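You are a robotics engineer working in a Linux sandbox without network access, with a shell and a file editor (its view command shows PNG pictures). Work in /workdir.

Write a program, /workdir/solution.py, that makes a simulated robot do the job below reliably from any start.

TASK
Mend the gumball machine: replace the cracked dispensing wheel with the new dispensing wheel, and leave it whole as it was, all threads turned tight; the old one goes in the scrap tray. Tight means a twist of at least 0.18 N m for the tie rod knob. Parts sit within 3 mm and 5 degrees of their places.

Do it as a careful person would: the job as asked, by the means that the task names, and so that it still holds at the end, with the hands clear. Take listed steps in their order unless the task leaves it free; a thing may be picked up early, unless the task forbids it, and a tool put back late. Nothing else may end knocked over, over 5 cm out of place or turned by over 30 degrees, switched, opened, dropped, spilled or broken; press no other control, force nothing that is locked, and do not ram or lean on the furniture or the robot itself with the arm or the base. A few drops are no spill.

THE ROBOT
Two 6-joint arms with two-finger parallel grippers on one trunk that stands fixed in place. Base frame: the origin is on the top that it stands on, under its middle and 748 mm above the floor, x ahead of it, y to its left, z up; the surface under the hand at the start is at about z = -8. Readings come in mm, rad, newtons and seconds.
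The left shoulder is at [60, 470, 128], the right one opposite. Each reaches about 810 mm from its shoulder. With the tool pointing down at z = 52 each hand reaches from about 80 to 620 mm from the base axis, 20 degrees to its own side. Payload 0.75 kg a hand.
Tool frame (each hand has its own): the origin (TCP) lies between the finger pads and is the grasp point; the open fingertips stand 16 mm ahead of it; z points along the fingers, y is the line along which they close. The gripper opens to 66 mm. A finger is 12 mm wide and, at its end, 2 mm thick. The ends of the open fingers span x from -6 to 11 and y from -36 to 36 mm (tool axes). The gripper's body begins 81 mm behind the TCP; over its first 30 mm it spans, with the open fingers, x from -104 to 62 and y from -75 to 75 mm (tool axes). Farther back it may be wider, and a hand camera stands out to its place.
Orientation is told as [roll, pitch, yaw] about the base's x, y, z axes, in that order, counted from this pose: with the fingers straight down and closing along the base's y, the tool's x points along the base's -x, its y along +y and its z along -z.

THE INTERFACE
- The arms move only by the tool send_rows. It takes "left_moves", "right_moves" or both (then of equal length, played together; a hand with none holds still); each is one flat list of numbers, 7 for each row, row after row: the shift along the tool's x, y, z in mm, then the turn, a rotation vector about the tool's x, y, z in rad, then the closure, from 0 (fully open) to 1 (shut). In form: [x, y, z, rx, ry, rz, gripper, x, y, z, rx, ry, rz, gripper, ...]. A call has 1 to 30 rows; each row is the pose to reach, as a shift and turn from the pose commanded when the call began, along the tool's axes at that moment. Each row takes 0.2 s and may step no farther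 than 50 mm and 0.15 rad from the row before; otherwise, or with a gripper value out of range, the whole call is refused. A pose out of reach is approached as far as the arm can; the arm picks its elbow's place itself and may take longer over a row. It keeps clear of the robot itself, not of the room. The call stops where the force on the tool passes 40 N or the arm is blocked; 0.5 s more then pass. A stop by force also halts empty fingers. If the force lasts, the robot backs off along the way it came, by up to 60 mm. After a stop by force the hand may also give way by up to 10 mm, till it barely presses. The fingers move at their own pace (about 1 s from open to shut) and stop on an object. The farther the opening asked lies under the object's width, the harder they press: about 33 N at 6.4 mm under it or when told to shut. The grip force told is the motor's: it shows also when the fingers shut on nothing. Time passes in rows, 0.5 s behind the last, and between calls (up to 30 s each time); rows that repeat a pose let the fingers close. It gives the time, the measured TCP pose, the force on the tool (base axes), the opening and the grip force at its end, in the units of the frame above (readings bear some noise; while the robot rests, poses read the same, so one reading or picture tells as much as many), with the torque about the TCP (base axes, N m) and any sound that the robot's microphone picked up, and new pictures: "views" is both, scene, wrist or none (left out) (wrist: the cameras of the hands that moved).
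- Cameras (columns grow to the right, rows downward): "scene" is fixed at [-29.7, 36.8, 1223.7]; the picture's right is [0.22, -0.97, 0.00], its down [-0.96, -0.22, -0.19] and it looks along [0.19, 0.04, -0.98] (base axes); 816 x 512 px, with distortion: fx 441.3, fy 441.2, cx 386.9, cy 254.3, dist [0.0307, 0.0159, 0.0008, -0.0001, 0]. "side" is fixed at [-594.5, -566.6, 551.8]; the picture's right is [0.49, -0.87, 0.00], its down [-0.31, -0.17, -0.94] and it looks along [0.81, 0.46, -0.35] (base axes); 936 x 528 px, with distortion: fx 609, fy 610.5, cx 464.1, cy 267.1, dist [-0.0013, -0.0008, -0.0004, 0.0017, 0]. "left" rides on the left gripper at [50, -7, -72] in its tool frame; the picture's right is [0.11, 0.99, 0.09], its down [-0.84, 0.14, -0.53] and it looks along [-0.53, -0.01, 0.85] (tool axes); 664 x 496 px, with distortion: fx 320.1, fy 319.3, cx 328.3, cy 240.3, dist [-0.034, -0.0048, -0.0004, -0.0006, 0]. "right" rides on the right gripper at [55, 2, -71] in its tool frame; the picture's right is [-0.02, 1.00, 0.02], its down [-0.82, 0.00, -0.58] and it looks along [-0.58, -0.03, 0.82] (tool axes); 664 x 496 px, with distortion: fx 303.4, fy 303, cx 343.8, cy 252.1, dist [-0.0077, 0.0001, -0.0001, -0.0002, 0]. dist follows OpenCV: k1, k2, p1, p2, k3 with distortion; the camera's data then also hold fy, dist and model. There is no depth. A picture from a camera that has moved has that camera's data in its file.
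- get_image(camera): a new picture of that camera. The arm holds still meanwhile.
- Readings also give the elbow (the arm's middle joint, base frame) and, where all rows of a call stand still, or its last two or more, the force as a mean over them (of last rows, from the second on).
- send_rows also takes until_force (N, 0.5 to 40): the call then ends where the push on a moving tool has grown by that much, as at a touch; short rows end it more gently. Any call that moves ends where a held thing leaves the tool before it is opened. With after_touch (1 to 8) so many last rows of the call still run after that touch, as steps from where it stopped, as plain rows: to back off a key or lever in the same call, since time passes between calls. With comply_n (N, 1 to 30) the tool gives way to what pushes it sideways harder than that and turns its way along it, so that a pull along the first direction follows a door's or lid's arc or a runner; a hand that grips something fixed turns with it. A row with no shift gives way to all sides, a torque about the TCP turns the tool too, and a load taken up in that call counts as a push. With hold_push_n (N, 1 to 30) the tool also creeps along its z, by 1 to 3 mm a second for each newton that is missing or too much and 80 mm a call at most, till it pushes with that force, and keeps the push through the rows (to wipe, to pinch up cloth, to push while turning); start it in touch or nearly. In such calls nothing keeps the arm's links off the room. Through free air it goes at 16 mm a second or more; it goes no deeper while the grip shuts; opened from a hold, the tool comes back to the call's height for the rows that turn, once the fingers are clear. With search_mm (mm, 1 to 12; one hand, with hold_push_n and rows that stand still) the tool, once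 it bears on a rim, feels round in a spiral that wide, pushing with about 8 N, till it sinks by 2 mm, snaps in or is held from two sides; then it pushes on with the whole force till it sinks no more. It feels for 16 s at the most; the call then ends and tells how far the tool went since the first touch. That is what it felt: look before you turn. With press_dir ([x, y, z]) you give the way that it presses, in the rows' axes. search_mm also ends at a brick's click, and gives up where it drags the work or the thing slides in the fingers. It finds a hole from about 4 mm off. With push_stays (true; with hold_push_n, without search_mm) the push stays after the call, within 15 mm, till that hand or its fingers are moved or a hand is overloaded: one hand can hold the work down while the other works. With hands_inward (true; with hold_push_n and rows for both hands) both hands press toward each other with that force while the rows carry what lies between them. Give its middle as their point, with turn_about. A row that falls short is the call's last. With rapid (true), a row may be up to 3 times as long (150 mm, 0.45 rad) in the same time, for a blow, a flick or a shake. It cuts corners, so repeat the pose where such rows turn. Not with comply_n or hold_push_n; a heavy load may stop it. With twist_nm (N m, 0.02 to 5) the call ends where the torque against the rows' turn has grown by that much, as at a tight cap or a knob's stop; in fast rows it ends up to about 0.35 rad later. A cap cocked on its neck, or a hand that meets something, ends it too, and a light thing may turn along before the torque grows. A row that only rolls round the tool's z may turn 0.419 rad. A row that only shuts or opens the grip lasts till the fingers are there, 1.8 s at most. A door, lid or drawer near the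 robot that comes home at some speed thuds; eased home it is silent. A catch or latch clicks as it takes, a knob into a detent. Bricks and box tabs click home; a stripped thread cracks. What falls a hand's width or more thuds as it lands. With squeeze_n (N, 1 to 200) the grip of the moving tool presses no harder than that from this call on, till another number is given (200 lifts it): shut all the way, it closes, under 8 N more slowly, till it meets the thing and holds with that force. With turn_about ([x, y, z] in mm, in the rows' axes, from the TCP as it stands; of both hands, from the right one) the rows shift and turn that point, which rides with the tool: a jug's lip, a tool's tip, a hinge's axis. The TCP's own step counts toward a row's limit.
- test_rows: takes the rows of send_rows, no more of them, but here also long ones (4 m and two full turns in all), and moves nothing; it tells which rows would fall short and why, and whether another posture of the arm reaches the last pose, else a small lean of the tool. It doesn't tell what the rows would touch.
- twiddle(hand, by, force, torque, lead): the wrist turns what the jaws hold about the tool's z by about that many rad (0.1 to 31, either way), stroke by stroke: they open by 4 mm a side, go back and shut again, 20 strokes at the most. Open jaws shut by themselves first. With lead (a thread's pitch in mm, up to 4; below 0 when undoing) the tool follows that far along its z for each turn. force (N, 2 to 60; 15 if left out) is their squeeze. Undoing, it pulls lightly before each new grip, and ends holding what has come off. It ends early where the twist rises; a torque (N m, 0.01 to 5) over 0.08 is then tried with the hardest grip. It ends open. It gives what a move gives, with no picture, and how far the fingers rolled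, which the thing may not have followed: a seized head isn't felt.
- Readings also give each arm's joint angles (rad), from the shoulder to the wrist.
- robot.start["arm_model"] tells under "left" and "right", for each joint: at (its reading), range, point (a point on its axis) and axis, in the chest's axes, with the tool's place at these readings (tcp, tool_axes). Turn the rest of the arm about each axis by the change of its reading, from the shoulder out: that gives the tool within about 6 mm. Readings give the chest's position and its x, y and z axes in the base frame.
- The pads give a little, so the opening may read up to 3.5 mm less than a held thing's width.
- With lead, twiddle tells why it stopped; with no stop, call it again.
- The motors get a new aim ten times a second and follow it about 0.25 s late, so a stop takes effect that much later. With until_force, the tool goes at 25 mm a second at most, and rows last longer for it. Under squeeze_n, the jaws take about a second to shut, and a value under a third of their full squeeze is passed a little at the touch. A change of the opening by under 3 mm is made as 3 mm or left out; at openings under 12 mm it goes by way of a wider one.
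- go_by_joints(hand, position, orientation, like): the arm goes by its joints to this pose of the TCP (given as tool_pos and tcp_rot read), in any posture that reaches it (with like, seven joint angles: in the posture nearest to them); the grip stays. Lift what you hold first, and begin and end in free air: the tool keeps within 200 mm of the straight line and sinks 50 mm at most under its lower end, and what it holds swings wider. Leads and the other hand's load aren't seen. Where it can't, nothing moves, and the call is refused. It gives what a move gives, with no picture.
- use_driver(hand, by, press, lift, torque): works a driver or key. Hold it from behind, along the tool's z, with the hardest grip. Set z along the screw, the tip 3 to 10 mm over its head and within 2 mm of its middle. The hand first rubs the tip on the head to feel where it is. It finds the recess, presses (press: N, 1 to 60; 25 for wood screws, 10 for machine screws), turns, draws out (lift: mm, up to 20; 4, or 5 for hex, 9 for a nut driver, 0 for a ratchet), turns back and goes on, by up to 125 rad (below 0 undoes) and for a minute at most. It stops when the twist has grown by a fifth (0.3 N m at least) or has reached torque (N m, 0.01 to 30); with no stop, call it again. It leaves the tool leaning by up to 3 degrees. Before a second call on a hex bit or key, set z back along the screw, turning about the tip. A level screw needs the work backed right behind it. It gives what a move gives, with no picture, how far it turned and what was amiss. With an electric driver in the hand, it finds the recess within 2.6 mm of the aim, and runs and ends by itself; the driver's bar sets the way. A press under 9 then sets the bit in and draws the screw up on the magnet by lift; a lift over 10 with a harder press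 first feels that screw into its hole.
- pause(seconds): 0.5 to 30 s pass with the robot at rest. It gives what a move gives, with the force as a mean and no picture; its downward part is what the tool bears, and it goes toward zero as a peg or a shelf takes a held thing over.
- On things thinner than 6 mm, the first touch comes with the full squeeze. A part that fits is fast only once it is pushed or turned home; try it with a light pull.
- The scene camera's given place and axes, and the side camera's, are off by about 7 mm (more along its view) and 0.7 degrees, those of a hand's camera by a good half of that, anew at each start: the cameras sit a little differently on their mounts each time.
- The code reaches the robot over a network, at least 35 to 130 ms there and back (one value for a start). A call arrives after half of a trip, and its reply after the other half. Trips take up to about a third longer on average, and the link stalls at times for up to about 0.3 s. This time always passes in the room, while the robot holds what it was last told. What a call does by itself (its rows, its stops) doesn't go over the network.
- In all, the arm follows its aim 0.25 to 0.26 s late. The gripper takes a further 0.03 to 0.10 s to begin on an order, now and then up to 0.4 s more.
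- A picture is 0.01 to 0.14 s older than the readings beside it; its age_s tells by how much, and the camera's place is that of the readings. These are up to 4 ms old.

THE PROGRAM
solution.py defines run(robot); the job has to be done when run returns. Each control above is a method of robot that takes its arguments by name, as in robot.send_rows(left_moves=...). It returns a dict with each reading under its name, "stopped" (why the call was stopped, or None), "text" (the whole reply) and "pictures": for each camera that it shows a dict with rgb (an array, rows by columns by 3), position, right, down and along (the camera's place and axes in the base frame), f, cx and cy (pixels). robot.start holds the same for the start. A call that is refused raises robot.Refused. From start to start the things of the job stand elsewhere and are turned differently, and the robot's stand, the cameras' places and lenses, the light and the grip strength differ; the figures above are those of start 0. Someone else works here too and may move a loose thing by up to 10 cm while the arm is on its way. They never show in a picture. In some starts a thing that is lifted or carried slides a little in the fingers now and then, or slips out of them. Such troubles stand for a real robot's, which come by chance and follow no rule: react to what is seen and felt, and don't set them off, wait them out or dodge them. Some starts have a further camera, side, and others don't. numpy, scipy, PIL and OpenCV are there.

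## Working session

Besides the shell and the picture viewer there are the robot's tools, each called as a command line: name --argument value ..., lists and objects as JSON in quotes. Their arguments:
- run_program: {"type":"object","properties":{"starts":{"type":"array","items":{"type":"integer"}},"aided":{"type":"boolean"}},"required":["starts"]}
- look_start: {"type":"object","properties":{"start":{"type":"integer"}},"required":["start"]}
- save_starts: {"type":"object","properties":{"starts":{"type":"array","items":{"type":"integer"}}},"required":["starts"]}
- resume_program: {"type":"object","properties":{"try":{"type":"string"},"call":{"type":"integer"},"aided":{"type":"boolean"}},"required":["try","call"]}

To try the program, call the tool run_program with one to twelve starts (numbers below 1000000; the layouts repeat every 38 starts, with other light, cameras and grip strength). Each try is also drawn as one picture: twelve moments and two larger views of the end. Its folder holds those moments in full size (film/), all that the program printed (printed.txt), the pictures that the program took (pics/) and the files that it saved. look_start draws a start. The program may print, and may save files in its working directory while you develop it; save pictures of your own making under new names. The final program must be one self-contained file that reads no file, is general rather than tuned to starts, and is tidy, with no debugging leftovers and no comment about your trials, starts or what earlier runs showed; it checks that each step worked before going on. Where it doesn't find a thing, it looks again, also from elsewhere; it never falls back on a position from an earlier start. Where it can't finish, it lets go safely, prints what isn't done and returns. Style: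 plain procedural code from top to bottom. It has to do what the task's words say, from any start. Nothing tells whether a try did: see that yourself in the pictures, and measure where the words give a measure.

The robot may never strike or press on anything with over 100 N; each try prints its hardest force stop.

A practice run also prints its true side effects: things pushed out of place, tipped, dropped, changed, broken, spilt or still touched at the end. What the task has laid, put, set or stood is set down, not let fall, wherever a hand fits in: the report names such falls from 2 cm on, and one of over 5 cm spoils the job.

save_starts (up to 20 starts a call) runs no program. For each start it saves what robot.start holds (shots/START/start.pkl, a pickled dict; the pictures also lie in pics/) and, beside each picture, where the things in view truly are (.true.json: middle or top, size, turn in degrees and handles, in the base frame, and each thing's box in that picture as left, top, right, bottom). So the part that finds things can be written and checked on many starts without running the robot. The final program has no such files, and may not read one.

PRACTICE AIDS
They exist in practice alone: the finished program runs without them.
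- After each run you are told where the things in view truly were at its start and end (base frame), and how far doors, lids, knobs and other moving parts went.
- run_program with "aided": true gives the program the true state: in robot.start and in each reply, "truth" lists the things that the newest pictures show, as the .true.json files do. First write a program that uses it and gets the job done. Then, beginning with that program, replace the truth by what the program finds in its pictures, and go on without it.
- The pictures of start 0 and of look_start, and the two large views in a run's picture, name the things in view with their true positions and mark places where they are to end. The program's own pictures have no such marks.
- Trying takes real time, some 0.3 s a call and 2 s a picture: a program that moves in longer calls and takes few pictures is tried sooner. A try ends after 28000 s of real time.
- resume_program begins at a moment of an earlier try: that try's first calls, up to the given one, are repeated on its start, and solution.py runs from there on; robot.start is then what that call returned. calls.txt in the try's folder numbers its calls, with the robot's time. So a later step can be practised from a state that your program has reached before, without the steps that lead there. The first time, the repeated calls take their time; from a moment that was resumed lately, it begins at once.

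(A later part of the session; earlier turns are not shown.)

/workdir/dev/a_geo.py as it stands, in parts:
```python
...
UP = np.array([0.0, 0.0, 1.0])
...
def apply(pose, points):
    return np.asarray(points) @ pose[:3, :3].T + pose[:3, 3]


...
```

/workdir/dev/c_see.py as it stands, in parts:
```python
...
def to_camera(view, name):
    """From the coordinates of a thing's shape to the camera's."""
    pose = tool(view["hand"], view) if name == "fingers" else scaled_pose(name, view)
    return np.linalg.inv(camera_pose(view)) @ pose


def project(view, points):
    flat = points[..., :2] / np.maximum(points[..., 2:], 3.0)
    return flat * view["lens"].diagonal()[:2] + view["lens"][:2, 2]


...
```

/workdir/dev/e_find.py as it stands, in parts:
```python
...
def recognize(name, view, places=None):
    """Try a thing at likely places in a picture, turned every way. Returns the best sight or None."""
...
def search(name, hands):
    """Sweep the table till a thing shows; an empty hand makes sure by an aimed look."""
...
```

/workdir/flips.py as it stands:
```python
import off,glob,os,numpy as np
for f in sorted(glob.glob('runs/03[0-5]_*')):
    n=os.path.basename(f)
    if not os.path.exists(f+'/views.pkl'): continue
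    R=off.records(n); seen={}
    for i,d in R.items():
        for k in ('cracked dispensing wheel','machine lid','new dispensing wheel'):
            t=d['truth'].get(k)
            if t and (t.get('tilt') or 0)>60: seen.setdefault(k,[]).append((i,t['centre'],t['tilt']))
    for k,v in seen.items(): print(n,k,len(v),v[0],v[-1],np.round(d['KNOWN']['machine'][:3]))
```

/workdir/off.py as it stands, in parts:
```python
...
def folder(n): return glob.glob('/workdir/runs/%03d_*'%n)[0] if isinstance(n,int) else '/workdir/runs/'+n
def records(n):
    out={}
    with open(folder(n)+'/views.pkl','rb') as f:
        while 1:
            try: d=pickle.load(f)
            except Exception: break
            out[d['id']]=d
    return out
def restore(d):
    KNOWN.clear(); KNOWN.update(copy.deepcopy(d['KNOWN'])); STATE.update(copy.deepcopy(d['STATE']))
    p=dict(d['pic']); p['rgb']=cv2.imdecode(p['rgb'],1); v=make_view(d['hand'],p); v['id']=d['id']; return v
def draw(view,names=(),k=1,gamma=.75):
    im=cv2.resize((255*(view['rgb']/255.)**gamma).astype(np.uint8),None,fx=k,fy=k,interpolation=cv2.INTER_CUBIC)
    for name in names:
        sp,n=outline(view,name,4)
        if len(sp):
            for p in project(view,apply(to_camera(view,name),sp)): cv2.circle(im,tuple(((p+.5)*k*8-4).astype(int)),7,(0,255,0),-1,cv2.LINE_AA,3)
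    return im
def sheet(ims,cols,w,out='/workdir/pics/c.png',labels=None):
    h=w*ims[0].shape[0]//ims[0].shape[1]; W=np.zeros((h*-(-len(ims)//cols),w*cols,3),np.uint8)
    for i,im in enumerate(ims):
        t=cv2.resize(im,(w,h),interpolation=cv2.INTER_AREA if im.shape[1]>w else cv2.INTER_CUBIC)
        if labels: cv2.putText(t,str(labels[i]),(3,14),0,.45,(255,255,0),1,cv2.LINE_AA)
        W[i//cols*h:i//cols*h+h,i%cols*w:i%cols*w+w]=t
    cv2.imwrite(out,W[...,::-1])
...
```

View /workdir/runs/042_start42/film.png

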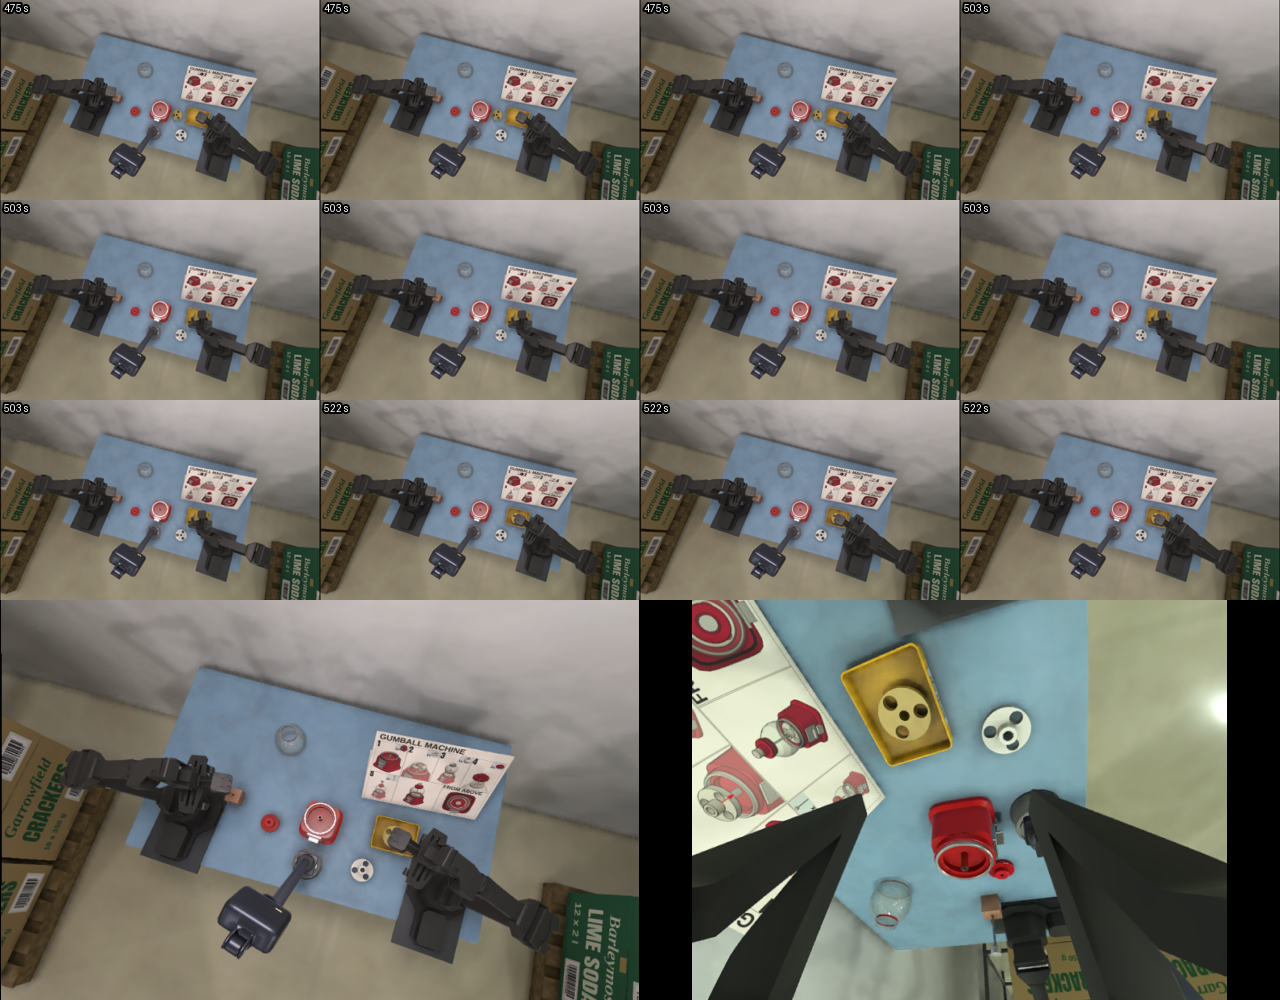

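run_program --starts '[57,59,60,62,63,65,66,67,68,70,71,72]' --aided true

```text
start 57: the program ran to its end; ended at 478 s after 344 calls; force stops 0; side effects: none; picture: runs/043_start57/film.png
truly, at the start (base frame, mm): new dispensing wheel middle [46.0, -164.0, 9.0], turned 178.0 degrees; machine globe middle [160.0, 10.0, 151.0], turned -79.0 degrees; machine lid middle [160.0, 10.0, 213.0], turned -79.0 degrees; tie rod knob middle [160.0, 10.0, 174.0], turned -79.0 degrees; cracked dispensing wheel middle [160.0, 10.0, 95.0], turned -79.0 degrees; gum scrap top [174.0, -266.0, -2.0], turned -89.0 degrees; machine leaflet middle [471.0, -270.0, 136.0], turned -86.0 degrees; scrap tray middle [174.0, -266.0, 12.0], turned -89.0 degrees; machine body middle [155.0, 9.0, 54.0], turned -79.0 degrees
truly, at the end (base frame, mm): new dispensing wheel middle [-48.0, -192.0, 14.0], turned 115.0 degrees; machine globe middle [362.0, 123.0, 50.0], turned -51.0 degrees; machine lid middle [105.0, 178.0, 7.0], turned -62.0 degrees; tie rod knob middle [172.0, 324.0, 75.0], turned 122.0 degrees; cracked dispensing wheel middle [175.0, -266.0, 13.0], turned -109.0 degrees; gum scrap top [174.0, -266.0, -2.0], turned -89.0 degrees; scrap tray middle [174.0, -266.0, 12.0], turned -89.0 degrees; machine body middle [156.0, 9.0, 54.0], turned -79.0 degrees; machine leaflet middle [471.0, -270.0, 136.0], turned -86.0 degrees
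The old wheel slipped out of the fingers.
The new wheel slipped out of the fingers.
Stopped: the new wheel is nowhere to be seen. Not done: fitting the new wheel, putting the globe back, putting the lid back, screwing the tie rod tight.

start 59: the program ran to its end; ended at 580 s after 428 calls; force stops 0; side effects: none; picture: runs/043_start59/film.png
truly, at the start (base frame, mm): new dispensing wheel middle [72.0, -291.0, 12.0], turned -24.0 degrees; machine globe middle [143.0, -14.0, 147.0], turned -88.0 degrees; machine lid middle [143.0, -14.0, 205.0], turned -88.0 degrees; tie rod knob middle [143.0, -14.0, 169.0], turned -88.0 degrees; cracked dispensing wheel middle [142.0, -14.0, 94.0], turned -88.0 degrees; gum scrap top [187.0, -292.0, 2.0], turned -91.0 degrees; machine leaflet middle [447.0, -317.0, 121.0], turned -91.0 degrees; scrap tray middle [187.0, -292.0, 15.0], turned -91.0 degrees
truly, at the end (base frame, mm): 
The old wheel slipped out of the fingers.
The new wheel slipped out of the fingers.
The lid slipped out of the fingers.
Stopped: the lid does not stay where it belongs. Not done: putting the lid back, screwing the tie rod tight.

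start 60: the program ran to its end; ended at 732 s after 550 calls; force stops 0; side effects: none; picture: runs/043_start60/film.png
truly, at the start (base frame, mm): new dispensing wheel middle [16.0, -198.0, 8.0], turned 101.0 degrees; machine globe middle [172.0, -2.0, 149.0], turned -97.0 degrees; machine lid middle [172.0, -2.0, 210.0], turned -97.0 degrees; tie rod knob middle [172.0, -2.0, 172.0], turned -97.0 degrees; cracked dispensing wheel middle [172.0, -2.0, 94.0], turned -97.0 degrees; gum scrap top [210.0, -261.0, -2.0], turned -82.0 degrees; scrap tray middle [210.0, -261.0, 12.0], turned -82.0 degrees; machine leaflet middle [489.0, -163.0, 136.0], turned -105.0 degrees
truly, at the end (base frame, mm): new dispensing wheel middle [175.0, -6.0, 94.0], turned 18.0 degrees; machine globe middle [175.0, -6.0, 149.0], turned -103.0 degrees; machine lid middle [175.0, -6.0, 209.0], turned 92.0 degrees; tie rod knob middle [175.0, -6.0, 172.0], turned -128.0 degrees; cracked dispensing wheel middle [210.0, -261.0, 13.0], turned -130.0 degrees; gum scrap top [210.0, -261.0, -2.0], turned -82.0 degrees; scrap tray middle [210.0, -261.0, 12.0], turned -82.0 degrees; machine body middle [170.0, -5.0, 53.0], turned -102.0 degrees
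The old wheel slipped out of the fingers.
The new wheel slipped out of the fingers.
The lid slipped out of the fingers.
The machine is mended.

start 62: the program ran to its end; ended at 721 s after 551 calls; force stops 0; side effects: none; picture: runs/043_start62/film.png
truly, at the start (base frame, mm): new dispensing wheel middle [28.0, -198.0, 14.0], turned 142.0 degrees; machine globe middle [147.0, 17.0, 162.0], turned -81.0 degrees; machine lid middle [147.0, 17.0, 226.0], turned -81.0 degrees; tie rod knob middle [147.0, 17.0, 186.0], turned -81.0 degrees; cracked dispensing wheel middle [147.0, 17.0, 105.0], turned -81.0 degrees; gum scrap top [181.0, -259.0, 3.0], turned -82.0 degrees; machine leaflet middle [432.0, -221.0, 125.0], turned -97.0 degrees; scrap tray middle [181.0, -259.0, 17.0], turned -82.0 degrees
truly, at the end (base frame, mm): new dispensing wheel middle [148.0, 17.0, 105.0], turned 158.0 degrees; machine globe middle [147.0, 15.0, 162.0], turned -81.0 degrees; machine lid middle [148.0, 15.0, 226.0], turned -86.0 degrees; tie rod knob middle [147.0, 16.0, 186.0], turned -118.0 degrees; cracked dispensing wheel middle [183.0, -257.0, 19.0], turned -130.0 degrees; gum scrap top [181.0, -259.0, 3.0], turned -82.0 degrees; scrap tray middle [181.0, -259.0, 17.0], turned -82.0 degrees; machine body middle [142.0, 16.0, 62.0], turned -81.0 degrees; machine leaflet middle [432.0, -221.0, 125.0], turned -97.0 degrees
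The old wheel slipped out of the fingers.
The new wheel slipped out of the fingers.
The lid slipped out of the fingers.
The machine is mended.

start 63: the program ran to its end; ended at 791 s after 557 calls; force stops 0; side effects: none; picture: runs/043_start63/film.png
truly, at the start (base frame, mm): new dispensing wheel middle [79.0, -202.0, 7.0], turned -85.0 degrees; machine globe middle [182.0, 25.0, 155.0], turned -93.0 degrees; machine lid middle [182.0, 25.0, 219.0], turned -93.0 degrees; tie rod knob middle [182.0, 25.0, 179.0], turned -93.0 degrees; cracked dispensing wheel middle [181.0, 25.0, 97.0], turned -93.0 degrees; gum scrap top [262.0, -245.0, -4.0], turned -90.0 degrees; machine leaflet middle [454.0, -186.0, 133.0], turned -80.0 degrees; scrap tray middle [262.0, -245.0, 10.0], turned -90.0 degrees; machine body middle [176.0, 26.0, 54.0], turned -93.0 degrees
truly, at the end (base frame, mm): new dispensing wheel middle [181.0, 24.0, 97.0], turned -93.0 degrees; machine globe middle [182.0, 25.0, 155.0], turned -94.0 degrees; machine lid middle [182.0, 24.0, 219.0], turned -85.0 degrees; tie rod knob middle [182.0, 25.0, 179.0], turned -115.0 degrees; cracked dispensing wheel middle [263.0, -245.0, 11.0], turned -120.0 degrees; gum scrap top [262.0, -245.0, -4.0], turned -90.0 degrees; scrap tray middle [262.0, -245.0, 10.0], turned -90.0 degrees; machine body middle [176.0, 25.0, 54.0], turned -93.0 degrees; machine leaflet middle [454.0, -186.0, 133.0], turned -80.0 degrees
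The old wheel slipped out of the fingers.
The old wheel slipped out of the fingers.
The new wheel slipped out of the fingers.
The lid slipped out of the fingers.
The machine is mended.

start 65: the program ran to its end; ended at 956 s after 714 calls; force stops 0; side effects: none; picture: runs/043_start65/film.png
truly, at the start (base frame, mm): new dispensing wheel middle [39.0, -129.0, 9.0], turned -6.0 degrees; machine globe middle [175.0, 16.0, 140.0], turned -76.0 degrees; machine lid middle [175.0, 16.0, 197.0], turned -76.0 degrees; tie rod knob middle [175.0, 16.0, 162.0], turned -76.0 degrees; cracked dispensing wheel middle [175.0, 16.0, 89.0], turned -76.0 degrees; gum scrap top [205.0, -250.0, 0.0], turned -82.0 degrees; machine leaflet middle [465.0, -117.0, 135.0], turned -97.0 degrees; scrap tray middle [205.0, -250.0, 14.0], turned -82.0 degrees; machine body middle [171.0, 15.0, 51.0], turned -76.0 degrees
truly, at the end (base frame, mm): 
The old wheel slipped out of the fingers.
The new wheel slipped out of the fingers.
The lid slipped out of the fingers.
The machine is mended.

start 66: the program ran to its end; ended at 662 s after 463 calls; force stops 0; side effects: none; picture: runs/043_start66/film.png
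truly, at the start (base frame, mm): new dispensing wheel middle [98.0, -224.0, 10.0], turned 97.0 degrees; machine globe middle [187.0, 0.0, 150.0], turned -78.0 degrees; machine lid middle [187.0, 0.0, 210.0], turned -78.0 degrees; tie rod knob middle [187.0, 0.0, 173.0], turned -78.0 degrees; cracked dispensing wheel middle [187.0, 0.0, 95.0], turned -78.0 degrees; gum scrap top [232.0, -263.0, -1.0], turned -80.0 degrees; machine leaflet middle [505.0, -227.0, 127.0], turned -87.0 degrees; scrap tray middle [232.0, -263.0, 13.0], turned -80.0 degrees; machine body middle [183.0, -1.0, 55.0], turned -78.0 degrees
truly, at the end (base frame, mm): new dispensing wheel middle [187.0, 1.0, 95.0], turned 42.0 degrees; machine globe middle [187.0, 1.0, 150.0], turned -76.0 degrees; machine lid middle [160.0, 279.0, 8.0], turned 61.0 degrees; tie rod knob middle [168.0, 343.0, 75.0], turned 153.0 degrees; cracked dispensing wheel middle [230.0, -264.0, 14.0], turned -141.0 degrees; gum scrap top [232.0, -263.0, -1.0], turned -80.0 degrees; scrap tray middle [232.0, -263.0, 13.0], turned -80.0 degrees; machine body middle [182.0, 1.0, 55.0], turned -77.0 degrees
The old wheel slipped out of the fingers.
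The old wheel slipped out of the fingers.
The new wheel slipped out of the fingers.
The lid slipped out of the fingers.
Stopped: the lid does not stay where it belongs. Not done: putting the lid back, screwing the tie rod tight.

start 67: the program ran to its end; ended at 686 s after 541 calls; force stops 0; side effects: none; picture: runs/043_start67/film.png
truly, at the start (base frame, mm): new dispensing wheel middle [5.0, -156.0, 5.0], turned 6.0 degrees; machine globe middle [160.0, 10.0, 142.0], turned -94.0 degrees; machine lid middle [160.0, 10.0, 201.0], turned -94.0 degrees; tie rod knob middle [160.0, 10.0, 164.0], turned -94.0 degrees; cracked dispensing wheel middle [160.0, 10.0, 89.0], turned -94.0 degrees; gum scrap top [183.0, -253.0, -5.0], turned -98.0 degrees; machine leaflet middle [461.0, -148.0, 130.0], turned -81.0 degrees; scrap tray middle [183.0, -253.0, 9.0], turned -98.0 degrees; machine body middle [155.0, 10.0, 49.0], turned -94.0 degrees
truly, at the end (base frame, mm): new dispensing wheel middle [161.0, 10.0, 89.0], turned 26.0 degrees; machine globe middle [160.0, 12.0, 142.0], turned -94.0 degrees; machine lid middle [160.0, 11.0, 201.0], turned -93.0 degrees; tie rod knob middle [161.0, 10.0, 164.0], turned 64.0 degrees; cracked dispensing wheel middle [182.0, -253.0, 10.0], turned -130.0 degrees; gum scrap top [183.0, -253.0, -5.0], turned -98.0 degrees; scrap tray middle [183.0, -253.0, 9.0], turned -98.0 degrees; machine body middle [156.0, 10.0, 49.0], turned -94.0 degrees
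The old wheel slipped out of the fingers.
The new wheel slipped out of the fingers.
The lid slipped out of the fingers.
The machine is mended.

start 68: the program ran to its end; ended at 589 s after 451 calls; force stops 0; side effects: none; picture: runs/043_start68/film.png
truly, at the start (base frame, mm): new dispensing wheel middle [49.0, -235.0, 10.0], turned -169.0 degrees; machine globe middle [190.0, -41.0, 144.0], turned -79.0 degrees; machine lid middle [190.0, -41.0, 202.0], turned -79.0 degrees; tie rod knob middle [190.0, -41.0, 166.0], turned -79.0 degrees; cracked dispensing wheel middle [190.0, -42.0, 92.0], turned -79.0 degrees; gum scrap top [225.0, -309.0, 0.0], turned -76.0 degrees; scrap tray middle [225.0, -309.0, 14.0], turned -76.0 degrees; machine leaflet middle [498.0, -241.0, 131.0], turned -81.0 degrees; machine body middle [186.0, -42.0, 53.0], turned -79.0 degrees
truly, at the end (base frame, mm): new dispensing wheel middle [189.0, -42.0, 92.0], turned -79.0 degrees; machine globe middle [190.0, -42.0, 144.0], turned -79.0 degrees; machine lid middle [136.0, 61.0, 8.0], turned 132.0 degrees; tie rod knob middle [188.0, 292.0, 73.0], turned 137.0 degrees; cracked dispensing wheel middle [225.0, -310.0, 14.0], turned -110.0 degrees; gum scrap top [225.0, -309.0, 0.0], turned -76.0 degrees; scrap tray middle [225.0, -309.0, 14.0], turned -76.0 degrees; machine body middle [186.0, -42.0, 53.0], turned -79.0 degrees
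The old wheel slipped out of the fingers.
The new wheel slipped out of the fingers.
The globe slipped out of the fingers.
The lid slipped out of the fingers.
Stopped: the lid does not stay where it belongs. Not done: putting the lid back, screwing the tie rod tight.

start 70: the program ran to its end; ended at 473 s after 338 calls; force stops 0; side effects: none; picture: runs/043_start70/film.png
truly, at the start (base frame, mm): new dispensing wheel middle [-3.0, -144.0, 8.0], turned 167.0 degrees; machine globe middle [173.0, 74.0, 154.0], turned -99.0 degrees; machine lid middle [173.0, 74.0, 217.0], turned -99.0 degrees; tie rod knob middle [173.0, 74.0, 178.0], turned -99.0 degrees; cracked dispensing wheel middle [173.0, 74.0, 97.0], turned -99.0 degrees; gum scrap top [214.0, -219.0, -4.0], turned -98.0 degrees; machine leaflet middle [469.0, -116.0, 135.0], turned -101.0 degrees; scrap tray middle [214.0, -219.0, 8.0], turned -98.0 degrees; machine body middle [168.0, 75.0, 54.0], turned -99.0 degrees
truly, at the end (base frame, mm): new dispensing wheel middle [-2.0, -126.0, 8.0], turned 31.0 degrees; machine globe middle [341.0, 244.0, 50.0], turned -60.0 degrees; machine lid middle [20.0, 201.0, 6.0], turned -98.0 degrees; tie rod knob middle [210.0, 371.0, 76.0], turned 116.0 degrees; cracked dispensing wheel middle [214.0, -218.0, 11.0], turned -79.0 degrees; gum scrap top [214.0, -219.0, -4.0], turned -98.0 degrees; scrap tray middle [214.0, -219.0, 8.0], turned -98.0 degrees; machine body middle [168.0, 74.0, 54.0], turned -99.0 degrees
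The old wheel slipped out of the fingers.
The new wheel slipped out of the fingers.
Stopped: the new wheel is nowhere to be seen. Not done: fitting the new wheel, putting the globe back, putting the lid back, screwing the tie rod tight.

start 71: the program ran to its end; ended at 764 s after 558 calls; force stops 0; side effects: none; picture: runs/043_start71/film.png
truly, at the start (base frame, mm): new dispensing wheel middle [45.0, -190.0, 13.0], turned 94.0 degrees; machine globe middle [147.0, 4.0, 159.0], turned -81.0 degrees; machine lid middle [147.0, 4.0, 222.0], turned -81.0 degrees; tie rod knob middle [147.0, 4.0, 183.0], turned -81.0 degrees; cracked dispensing wheel middle [147.0, 4.0, 102.0], turned -81.0 degrees; gum scrap top [177.0, -280.0, 2.0], turned -89.0 degrees; machine leaflet middle [424.0, -210.0, 137.0], turned -97.0 degrees; scrap tray middle [177.0, -280.0, 16.0], turned -89.0 degrees
truly, at the end (base frame, mm): new dispensing wheel middle [146.0, 4.0, 102.0], turned 39.0 degrees; machine globe middle [147.0, 5.0, 159.0], turned -81.0 degrees; machine lid middle [146.0, 5.0, 222.0], turned -76.0 degrees; tie rod knob middle [146.0, 4.0, 183.0], turned -149.0 degrees; cracked dispensing wheel middle [177.0, -282.0, 17.0], turned -101.0 degrees; gum scrap top [177.0, -280.0, 2.0], turned -89.0 degrees; scrap tray middle [177.0, -280.0, 16.0], turned -89.0 degrees; machine body middle [141.0, 4.0, 60.0], turned -81.0 degrees; machine leaflet middle [424.0, -210.0, 137.0], turned -97.0 degrees
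The old wheel slipped out of the fingers.
The new wheel slipped out of the fingers.
The lid slipped out of the fingers.
The machine is mended.

start 72: the program ran to its end; ended at 815 s after 590 calls; force stops 0; side effects: none; picture: runs/043_start72/film.png
truly, at the start (base frame, mm): new dispensing wheel middle [54.0, -283.0, 10.0], turned 158.0 degrees; machine globe middle [186.0, -38.0, 160.0], turned -68.0 degrees; machine lid middle [186.0, -38.0, 226.0], turned -68.0 degrees; tie rod knob middle [186.0, -38.0, 185.0], turned -68.0 degrees; cracked dispensing wheel middle [186.0, -38.0, 102.0], turned -68.0 degrees; gum scrap top [236.0, -301.0, -2.0], turned -95.0 degrees; machine leaflet middle [436.0, -224.0, 137.0], turned -90.0 degrees; scrap tray middle [236.0, -301.0, 12.0], turned -95.0 degrees
truly, at the end (base frame, mm): new dispensing wheel middle [184.0, -37.0, 102.0], turned 171.0 degrees; machine globe middle [185.0, -35.0, 160.0], turned -75.0 degrees; machine lid middle [185.0, -35.0, 226.0], turned 111.0 degrees; tie rod knob middle [185.0, -37.0, 185.0], turned 72.0 degrees; cracked dispensing wheel middle [238.0, -299.0, 14.0], turned -17.0 degrees; gum scrap top [236.0, -301.0, -2.0], turned -95.0 degrees; scrap tray middle [236.0, -301.0, 12.0], turned -95.0 degrees; machine body middle [180.0, -39.0, 58.0], turned -69.0 degrees; machine leaflet middle [436.0, -224.0, 137.0], turned -90.0 degrees
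The old wheel slipped out of the fingers.
The new wheel slipped out of the fingers.
The lid slipped out of the fingers.
The machine is mended.
```

```bash
cd /workdir; sed -i "s/03\[0-5\]_/043_/" flips.py; python flips.py; for s in 57 59 66 68 70; do echo == $s; grep DROP runs/043_start$s/log.txt | cut -c1-150; done; for s in 59 66; do echo == $s; awk '/DROP lid/{f=1} f' runs/043_start$s/log.txt | grep -E "recognize|locate\(lid|lies_on|take ->" | head -9 | cut -c1-190; done
```

```text
043_start57 new dispensing wheel 26 (293, [-48.0, -192.0, 14.0], 144) (342, [-48.0, -192.0, 14.0], 144) [155.   8.  -7.]
043_start65 cracked dispensing wheel 107 (240, [184.0, -109.0, 14.0], 144) (462, [205.0, -248.0, 69.0], 178) [176.  18.  -4.]
043_start66 machine lid 37 (397, [160.0, 279.0, 8.0], 180) (462, [160.0, 279.0, 8.0], 180) [187.   1.  -5.]
043_start68 machine lid 34 (391, [136.0, 61.0, 8.0], 180) (450, [136.0, 61.0, 8.0], 180) [192. -39.  -4.]
043_start70 new dispensing wheel 26 (287, [-2.0, -126.0, 8.0], 180) (336, [-2.0, -126.0, 8.0], 180) [171.  69.  -8.]
043_start72 cracked dispensing wheel 63 (300, [236.0, -298.0, 67.0], 176) (589, [238.0, -299.0, 14.0], 180) [188. -38.  -5.]
== 57
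 337.3 #244          DROP old wheel [ 174. -215.  150.] machine [155.   8.] tray [ 167. -269.]
 394.5 #290          DROP new wheel [100. -55. 152.] machine [155.   8.] tray [ 167. -270.]
== 59
 336.8 #246          DROP old wheel [ 184. -293.  145.] machine [141.  -9.] tray [ 186. -293.]
 400.9 #292          DROP new wheel [  85. -213.  152.] machine [141.  -9.] tray [ 186. -293.]
== 66
 380.2 #270          DROP old wheel [ 237. -161.  153.] machine [187.   1.] tray [ 231. -266.]
 443.1 #319          DROP new wheel [ 123. -146.  153.] machine [187.   1.] tray [ 231. -266.]
 537.4 #394          DROP lid [204.  81. 238.] machine [187.   2.] tray [ 231. -266.]
== 68
 320.7 #235          DROP old wheel [ 240. -180.  146.] machine [192. -40.] tray [ 228. -308.]
 377.5 #284          DROP new wheel [  52. -236.  146.] machine [192. -40.] tray [ 227. -308.]
 503.4 #387          DROP lid [125. 118. 234.] machine [192. -39.] tray [ 227. -308.]
== 70
 317.3 #229          DROP old wheel [207. -40. 150.] machine [172.  69.] tray [ 211. -225.]
 386.1 #283          DROP new wheel [  35. -128.  174.] machine [171.  69.] tray [ 211. -225.]
== 59
== 66
 547.9 #401      lies_on_machine(left lid) -> None [186.7 1.6 196.8 | 0.0 0.0 11.4 | 0.914 1.00 1.00] ERR [  26.7 -277.4  201.6] yaw 61.0 tilt 180
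 551.4 #403        recognize(lid v403) -> sight(1.00 n49) [161.6 276.3 -5.0 | 0.0 0.0 11.4 | 0.914 1.00 1.00] ERR [ 1.6 -2.7 -0.2] yaw 61.0 tilt 180
 553.5 #405        locate(lid v405  20) -> sight(0.98 n41) [161.1 277.0 -4.8 | 0.0 0.0 11.4 | 0.914 1.00 1.00] ERR [ 1.1 -2.  -0. ] yaw 61.0 tilt 180
 563.1 #410      recognize(lid v410 ) -> None [161.1 277.0 -4.8 | 0.0 0.0 11.4 | 0.914 1.00 1.00] ERR [ 1.1 -2.  -0. ] yaw 61.0 tilt 180
 563.1 #410    take -> False 
 568.5 #412        recognize(lid v412) -> sight(0.96 n49) [161.7 276.0 -4.7 | 0.0 0.0 11.4 | 0.914 1.00 1.00] ERR [ 1.7 -3.   0.1] yaw 61.0 tilt 180
 570.6 #414        locate(lid v414  20) -> sight(1.00 n41) [161.0 275.8 -4.6 | 0.0 0.0 11.4 | 0.914 1.00 1.00] ERR [ 1.  -3.2  0.2] yaw 61.0 tilt 180
 580.1 #419      recognize(lid v419 ) -> None [161.0 275.8 -4.6 | 0.0 0.0 11.4 | 0.914 1.00 1.00] ERR [ 1.  -3.2  0.2] yaw 61.0 tilt 180
 580.1 #419    take -> False 
```

```bash
cd /workdir && for s in 59 63 66 68; do echo == $s; grep -E '!!' runs/043_start$s/log.txt | grep -v -i -E "twist|torque" | cut -c1-260; done; echo; awk '/transfer\(left lid/{n++} n>=2' runs/043_start59/log.txt | grep -v -E " \. [lr] n|settle|travel" | head -40 | cut -c1-190
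```

```text
== 59
 338.0 #247    . r n1 P[ 185.  -294.1  176.9] h1.02 l0.31 F[0.1, 2.8, 2.2] T[-0.04, 0.03, -0.06] gap 48.1 gf 0 !! ['heard: thud']
 402.1 #293    . r n1 P[  83.6 -208.2  181.9] h1.79 l0.20 F[-1.2, -3.5, -1.6] T[-0.03, -0.03, 0.07] gap 48.4 gf 0 !! ['heard: thud']
 490.2 #364          . l n9 P[ 60.  182.9 264. ] h-1.27 l0.45 F[0.4, -0.4, 1.4] T[0.1, 0.05, -0.01] gap 0.0 gf 26 !! ['heard: thud', 'stopped in row 8 (left hand): the held thing left the tool; the commanded pose is now the measured one']
== 63
 358.0 #249    . r n1 P[242.8 -83.5 186. ] h1.13 l0.30 F[2.4, 4.6, 1.0] T[-0.03, 0.1, -0.04] gap 50.8 gf 0 !! ['heard: thud']
 390.5 #273          . r n13 P[ 251.9 -112.3  163. ] h1.19 l0.30 F[0.6, 0.3, 1.0] T[-0.05, 0.06, 0.01] gap 0.0 gf 26 !! ['stopped in row 6 (right hand): the held thing left the tool; the commanded pose is now the measured one']
 451.7 #318    . r n1 P[129.3 -73.  190. ] h1.40 l0.29 F[-0.4, -4.3, -1.0] T[-0.05, 0.01, -0.07] gap 50.8 gf 0 !! ['heard: thud']
 560.1 #403    . l n1 P[120.8 147.5 283.8] h-1.19 l0.44 F[-0.6, 0.3, -1.4] T[-0.02, 0.04, -0.01] gap 58.0 gf 0 !! ['heard: thud']
== 66
 356.9 #253      . r n8 P[187.3   0.5 148. ] h1.32 l0.31 F[0.3, -0.2, -0.2] T[0.03, -0.01, 0.04] gap 0.0 gf 23 !! ['stopped in row 6 (right hand): the held thing left the tool; the commanded pose is now the measured one']
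 381.3 #271    . r n1 P[ 236.9 -161.2  184.1] h1.08 l0.30 F[2.0, 3.1, -0.8] T[0.06, -0.03, 0.04] gap 49.4 gf 0 !! ['heard: thud']
 444.1 #320    . r n1 P[ 122.9 -144.7  185.2] h1.56 l0.30 F[-1.5, -4.0, -1.6] T[-0.04, -0.04, -0.01] gap 49.1 gf 0 !! ['heard: thud']
 539.5 #395    . l n1 P[203.8  78.  272.6] h-0.45 l0.45 F[0.7, 0.2, 0.7] T[-0.05, -0.04, -0.01] gap 56.4 gf 0 !! ['heard: thud']
== 68
 321.7 #236    . r n1 P[ 240.9 -179.5  178.4] h1.00 l0.30 F[0.0, 1.7, 0.1] T[0.05, -0.04, -0.05] gap 48.4 gf 0 !! ['heard: thud']
 378.5 #285    . r n1 P[  53.  -233.4  179.7] h1.60 l0.30 F[0.7, 0.3, -2.1] T[0.08, 0.04, 0.02] gap 48.0 gf 0 !! ['heard: thud']
 444.7 #338          . l n13 P[309.6 121.4 253.1] h-0.96 l0.44 F[-0.9, 1.3, -0.6] T[-0.09, -0.07, 0.01] gap 0.0 gf 25 !! ['stopped in row 6 (left hand): the held thing left the tool; the commanded pose is now the measured one']
 504.8 #388    . l n1 P[126.6 117.2 264.9] h-1.05 l0.44 F[0.1, 1.9, 0.0] T[-0.02, -0.04, 0.02] gap 54.4 gf 0 !! ['heard: thud']

 477.5 #356  transfer(left lid )
 477.5 #356    take(left lid)
 481.0 #358      recognize(lid v358 ) -> sight(0.99 n96) [59.8 179.4 -3.2 | 0.0 0.0 9.8 | 0.880 1.00 1.00] ERR [-2.2  0.4 -0.9] yaw -83.0 tilt 0
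 486.3 #362    take -> True 
 486.3 #362    lift(left lid)
 487.6 #363    into_machine(left lid)
 487.6 #363      put(left lid  [0.03]  4.00  )
 494.1 #366    find_again(left lid)
 494.1 #366      search(lid )
 496.1 #368        recognize(lid v368) -> sight(1.00 n35) [14.8 188.4 -1.6 | 0.0 0.0 10.2 | 0.880 1.00 1.00]
 498.5 #370        locate(lid v370  20) -> sight(1.00 n33) [17.3 186.8 -1.0 | 0.0 0.0 10.2 | 0.880 1.00 1.00]
 498.5 #370      search -> sight(1.00 n33) 
 498.5 #370      sight_machine(left)
 498.5 #371        watch_machine(right) -> sight(0.84 n45) [142.5 -7.8 -1.9 | 0.0 0.0 0.7 | 0.880 1.00 1.00]
 501.6 #373        locate(machine v373  20) -> sight(0.93 n107) [141.3 -8.0 -2.5 | 0.0 0.0 1.7 | 0.880 1.00 1.00]
 501.6 #373    find_again ->  
 501.6 #373    take(left lid)
 505.2 #375      recognize(lid v375 ) -> None [17.3 186.8 -1.0 | 0.0 0.0 10.2 | 0.880 1.00 1.00]
 505.2 #375    take -> False 
 505.2 #375    find_again(left lid)
 505.2 #375      search(lid )
 508.6 #377        recognize(lid v377) -> sight(1.00 n34) [13.9 188.3 -1.6 | 0.0 0.0 10.2 | 0.880 1.00 1.00]
 511.0 #379        locate(lid v379  20) -> sight(1.00 n35) [16.2 186.7 -1.1 | 0.0 0.0 10.2 | 0.880 1.00 1.00]
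 511.0 #379      search -> sight(1.00 n35) 
 511.0 #379      sight_machine(left)
 511.0 #380        watch_machine(right) -> sight(0.82 n45) [141.5 -7.6 -2.5 | 0.0 0.0 0.5 | 0.880 1.00 1.00]
 514.0 #382        locate(machine v382  20) -> sight(0.94 n109) [141.4 -8.3 -2.6 | 0.0 0.0 1.7 | 0.880 1.00 1.00]
 514.0 #382    find_again ->  
 514.0 #382    take(left lid)
 517.6 #384      recognize(lid v384 ) -> None [16.2 186.7 -1.1 | 0.0 0.0 10.2 | 0.880 1.00 1.00]
 517.6 #384    take -> False 
 517.6 #384    find_again(left lid)
 517.6 #384      search(lid )
 521.0 #386        recognize(lid v386) -> sight(0.97 n38) [14.3 188.1 -1.6 | 0.0 0.0 10.2 | 0.880 1.00 1.00]
 523.5 #388        locate(lid v388  20) -> sight(1.00 n34) [16.5 187.4 -1.0 | 0.0 0.0 10.2 | 0.880 1.00 1.00]
 523.5 #388      search -> sight(1.00 n34) 
 523.5 #388      sight_machine(left)
 523.5 #389        watch_machine(right) -> sight(0.84 n44) [141.4 -8.2 -2.6 | 0.0 0.0 0.6 | 0.880 1.00 1.00]
 526.5 #391        locate(machine v391  20) -> sight(0.93 n109) [141.3 -8.0 -2.7 | 0.0 0.0 1.6 | 0.880 1.00 1.00]
 526.5 #391    find_again ->  
```

```bash
cd /workdir && awk '/search\(overturned/{f=1} f' runs/043_start65/log.txt | grep -E "overturned|gf [1-9]|take" | head -50 | cut -c1-190
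```

```text
 380.9 #287      search(overturned wheel )
 384.2 #289        recognize(overturned wheel v289) -> sight(0.97 n64) [179.6 -105.0 8.3 | 33.0 2.6 27.0 | 0.848 1.00 1.00] ERR [-3.8 -3.4  5.7] yaw 86.0 tilt 144
 394.3 #291        locate(overturned wheel v291  20) -> sight(1.00 n77) [181.6 -101.9 8.3 | 34.6 -0.0 26.7 | 0.848 1.00 1.00] ERR [-2.4 -0.6  5.5] yaw 86.0 tilt 144
 400.6 #295    take(right overturned wheel)
 403.0 #297      locate(overturned wheel v297  20 0.35) -> sight(1.00 n214) [181.5 -100.3 3.3 | 36.1 1.2 27.1 | 0.848 1.00 1.00] ERR [-2.2  0.7  0.2] yaw 86.0 tilt 144
 410.2 #303      . r n1 P[ 172.4 -117.8   35.5] h1.50 l0.52 F[1.6, 0.0, 1.1] T[0.02, -0.03, 0.09] gap 0.0 gf 24 
 414.8 #307      locate(overturned wheel v307  20 0.35) -> None [181.5 -100.3 3.3 | 36.1 1.2 27.1 | 0.848 1.00 1.00] ERR [-16.2  -4.3   5.2] yaw 17.0 tilt 180
 414.8 #307    take -> False 
 414.8 #307    find_again(right overturned wheel)
 478.0 #352    take(right old wheel)
 480.9 #354    take -> False 
 539.8 #397    take(right old wheel)
 542.9 #399    take -> False 
 602.8 #444      search(overturned wheel )
 605.5 #446        recognize(overturned wheel v446) -> sight(0.94 n53) [192.6 -108.2 4.2 | 1.2 2.6 -40.9 | 0.848 1.00 1.00] ERR [-4.7 -4.5  8.7] yaw 17.0 tilt 180
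 616.1 #448        locate(overturned wheel v448  20) -> sight(0.94 n72) [194.7 -106.4 3.7 | -0.1 -0.1 -42.1 | 0.848 1.00 1.00] ERR [-3.3 -2.3  8.2] yaw 17.0 tilt 180
 622.5 #452    take(right overturned wheel)
 625.0 #454      recognize(overturned wheel v454 ) -> sight(0.99 n189) [196.4 -103.3 -4.1 | 0.2 -0.0 -42.2 | 0.848 1.00 1.00] ERR [-1.6  0.6  0.5] yaw 17.0 tilt 180
 634.6 #459      . r n1 P[ 208.1 -104.6   36.7] h1.36 l0.41 F[-1.1, -0.1, 6.0] T[-0.1, 0.14, -0.02] gap 48.2 gf 33 
 634.6 #459    take -> True 
 634.6 #459    lift(right overturned wheel)
 635.7 #460      . r n3 P[ 208.8 -105.5   49.5] h1.36 l0.40 F[0.4, 0.4, -4.4] T[0.07, -0.07, 0.06] gap 48.2 gf 33 
 635.7 #460    into_tray(right overturned wheel)
 635.7 #460      put(right overturned wheel    8 )
 638.6 #461          . r n11 P[ 211.3 -253.7   95.5] h0.86 l0.41 F[-1.2, 1.6, 0.8] T[-0.03, -0.01, -0.04] gap 48.2 gf 33 
 638.6 #462        locate(overturned wheel v462  20 0.45 ) -> sight(0.90 n223) [203.7 -246.5 54.3 | -1.6 -0.6 -71.2 | 0.848 1.00 1.00] ERR [-1.4  1.9 -1.1] yaw -12.0 tilt 178
 638.6 #462        locate(overturned wheel v462  20 0.45 ) -> sight(0.91 n224) [203.7 -246.5 54.3 | -1.6 -0.6 -71.2 | 0.848 1.00 1.00] ERR [-1.4  1.9 -1.2] yaw -12.0 tilt 178
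 638.6 #462        locate(overturned wheel v462  20 0.45 ) -> None [201.3 -247.0 44.7 | 0.2 0.3 -70.6 | 0.848 1.00 1.00] ERR [ -3.7   1.  -10.7] yaw -12.0 tilt 178
 640.1 #463          . r n3 P[ 212.  -257.4   83.8] h0.87 l0.43 F[-1.3, 1.3, 2.0] T[-0.05, 0.02, -0.01] gap 48.2 gf 33 
 640.9 #464        . r n1 P[ 211.6 -257.1   79.9] h0.87 l0.42 F[0.5, 0.0, 2.1] T[-0.06, 0.09, -0.02] gap 48.2 gf 33 
 641.6 #465        . r n1 P[ 211.9 -257.4   75.8] h0.87 l0.42 F[0.7, 0.2, 1.9] T[-0.06, 0.06, 0.02] gap 48.2 gf 32 
 642.4 #466        . r n1 P[ 211.7 -257.6   72.2] h0.87 l0.42 F[0.3, -1.2, 2.5] T[-0.07, 0.07, 0.04] gap 48.2 gf 33 
 643.1 #467        . r n1 P[ 211.2 -257.7   68.5] h0.87 l0.43 F[1.3, -0.5, 1.1] T[-0.09, 0.05, 0.02] gap 48.2 gf 33 
 644.9 #468        . r n6 P[ 210.4 -258.1   43.6] h0.86 l0.42 F[0.8, -0.2, 1.5] T[-0.07, 0.07, 0.05] gap 48.2 gf 33 
 645.7 #469        . r n1 P[ 210.2 -258.5   39.9] h0.86 l0.42 F[-0.6, -1.0, 7.6] T[0.0, 0.06, 0.02] gap 48.2 gf 33 
 646.4 #470        . r n1 P[ 211.7 -255.7   40. ] h0.87 l0.44 F[-2.5, -2.6, 15.2] T[-0.13, 0.11, -0.06] gap 48.2 gf 33 
 647.2 #471        . r n1 P[ 211.4 -256.1   39.9] h0.87 l0.43 F[0.9, 1.1, 1.8] T[0.13, -0.07, -0.08] gap 48.2 gf 33 
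 650.3 #474      recognize(overturned wheel v474 ) -> sight(0.97 n181) [202.5 -248.8 -0.8 | 0.0 -0.2 -69.4 | 0.848 1.00 1.00]
 658.4 #479    take(right new wheel)
 670.1 #489      . r n1 P[  37.6 -126.8   30.1] h1.03 l0.30 F[1.4, -2.3, 0.4] T[-0.1, -0.08, 0.01] gap 25.6 gf 33 
 670.1 #489    take -> True 
 671.3 #490      . r n3 P[  37.1 -126.5   43. ] h1.03 l0.30 F[0.2, -0.3, -4.2] T[0.08, 0.03, -0.02] gap 25.6 gf 33 
 672.7 #491          . r n4 P[  35.8 -128.1  179.2] h1.03 l0.30 F[-0.8, 0.6, -2.5] T[0.07, 0.0, -0.04] gap 25.6 gf 33 
 684.4 #500    take(right new wheel)
 695.5 #509      . r n1 P[  38.2 -131.8   28.6] h1.04 l0.30 F[0.0, 1.1, 6.1] T[-0.07, -0.19, -0.03] gap 25.6 gf 33 
 695.5 #509    take -> True 
 696.6 #510      . r n3 P[  37.7 -132.8   42.8] h1.04 l0.29 F[0.0, 0.0, -4.0] T[0.06, 0.03, -0.05] gap 25.6 gf 33 
 701.4 #511          . r n21 P[173.5  16.3 155.6] h1.93 l0.30 F[0.6, 0.5, 2.8] T[-0.03, -0.01, -0.04] gap 25.6 gf 33 
 702.8 #514          . r n2 P[173.4  16.9 146.5] h1.93 l0.30 F[-0.1, 0.8, 1.2] T[-0.08, -0.02, -0.04] gap 25.6 gf 33 
 703.8 #515          . r n2 P[173.3  16.1 138.5] h1.94 l0.30 F[0.6, 4.2, 0.3] T[-0.04, -0.02, -0.03] gap 25.6 gf 33 
```

```bash
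cd /workdir && cp -r dev bak/dev_043; python - <<'E'
from off import *
ims=[]
for run,ids in (('043_start66',[405,410]),('043_start59',[375]),('043_start68',None)):
    R=records(run)
    if ids is None:
        import re
        ids=[int(re.search(r'#(\d+)',l).group(1)) for l in open(folder(run)+'/log.txt') if 'recognize(lid' in l and '-> None' in l][:1]; print(ids)
    for i in ids:
        v=restore(R[i]); p=project(v,apply(to_camera(v,'lid'),14*UP)).astype(int)*2
        im=np.pad(draw(v,['lid'],2,.6),((200,200),(200,200),(0,0))); p=np.clip(p,0,None); ims.append(im[p[1]:p[1]+400,p[0]:p[0]+400])
sheet(ims,4,390)
E
```

```text
[398]
```

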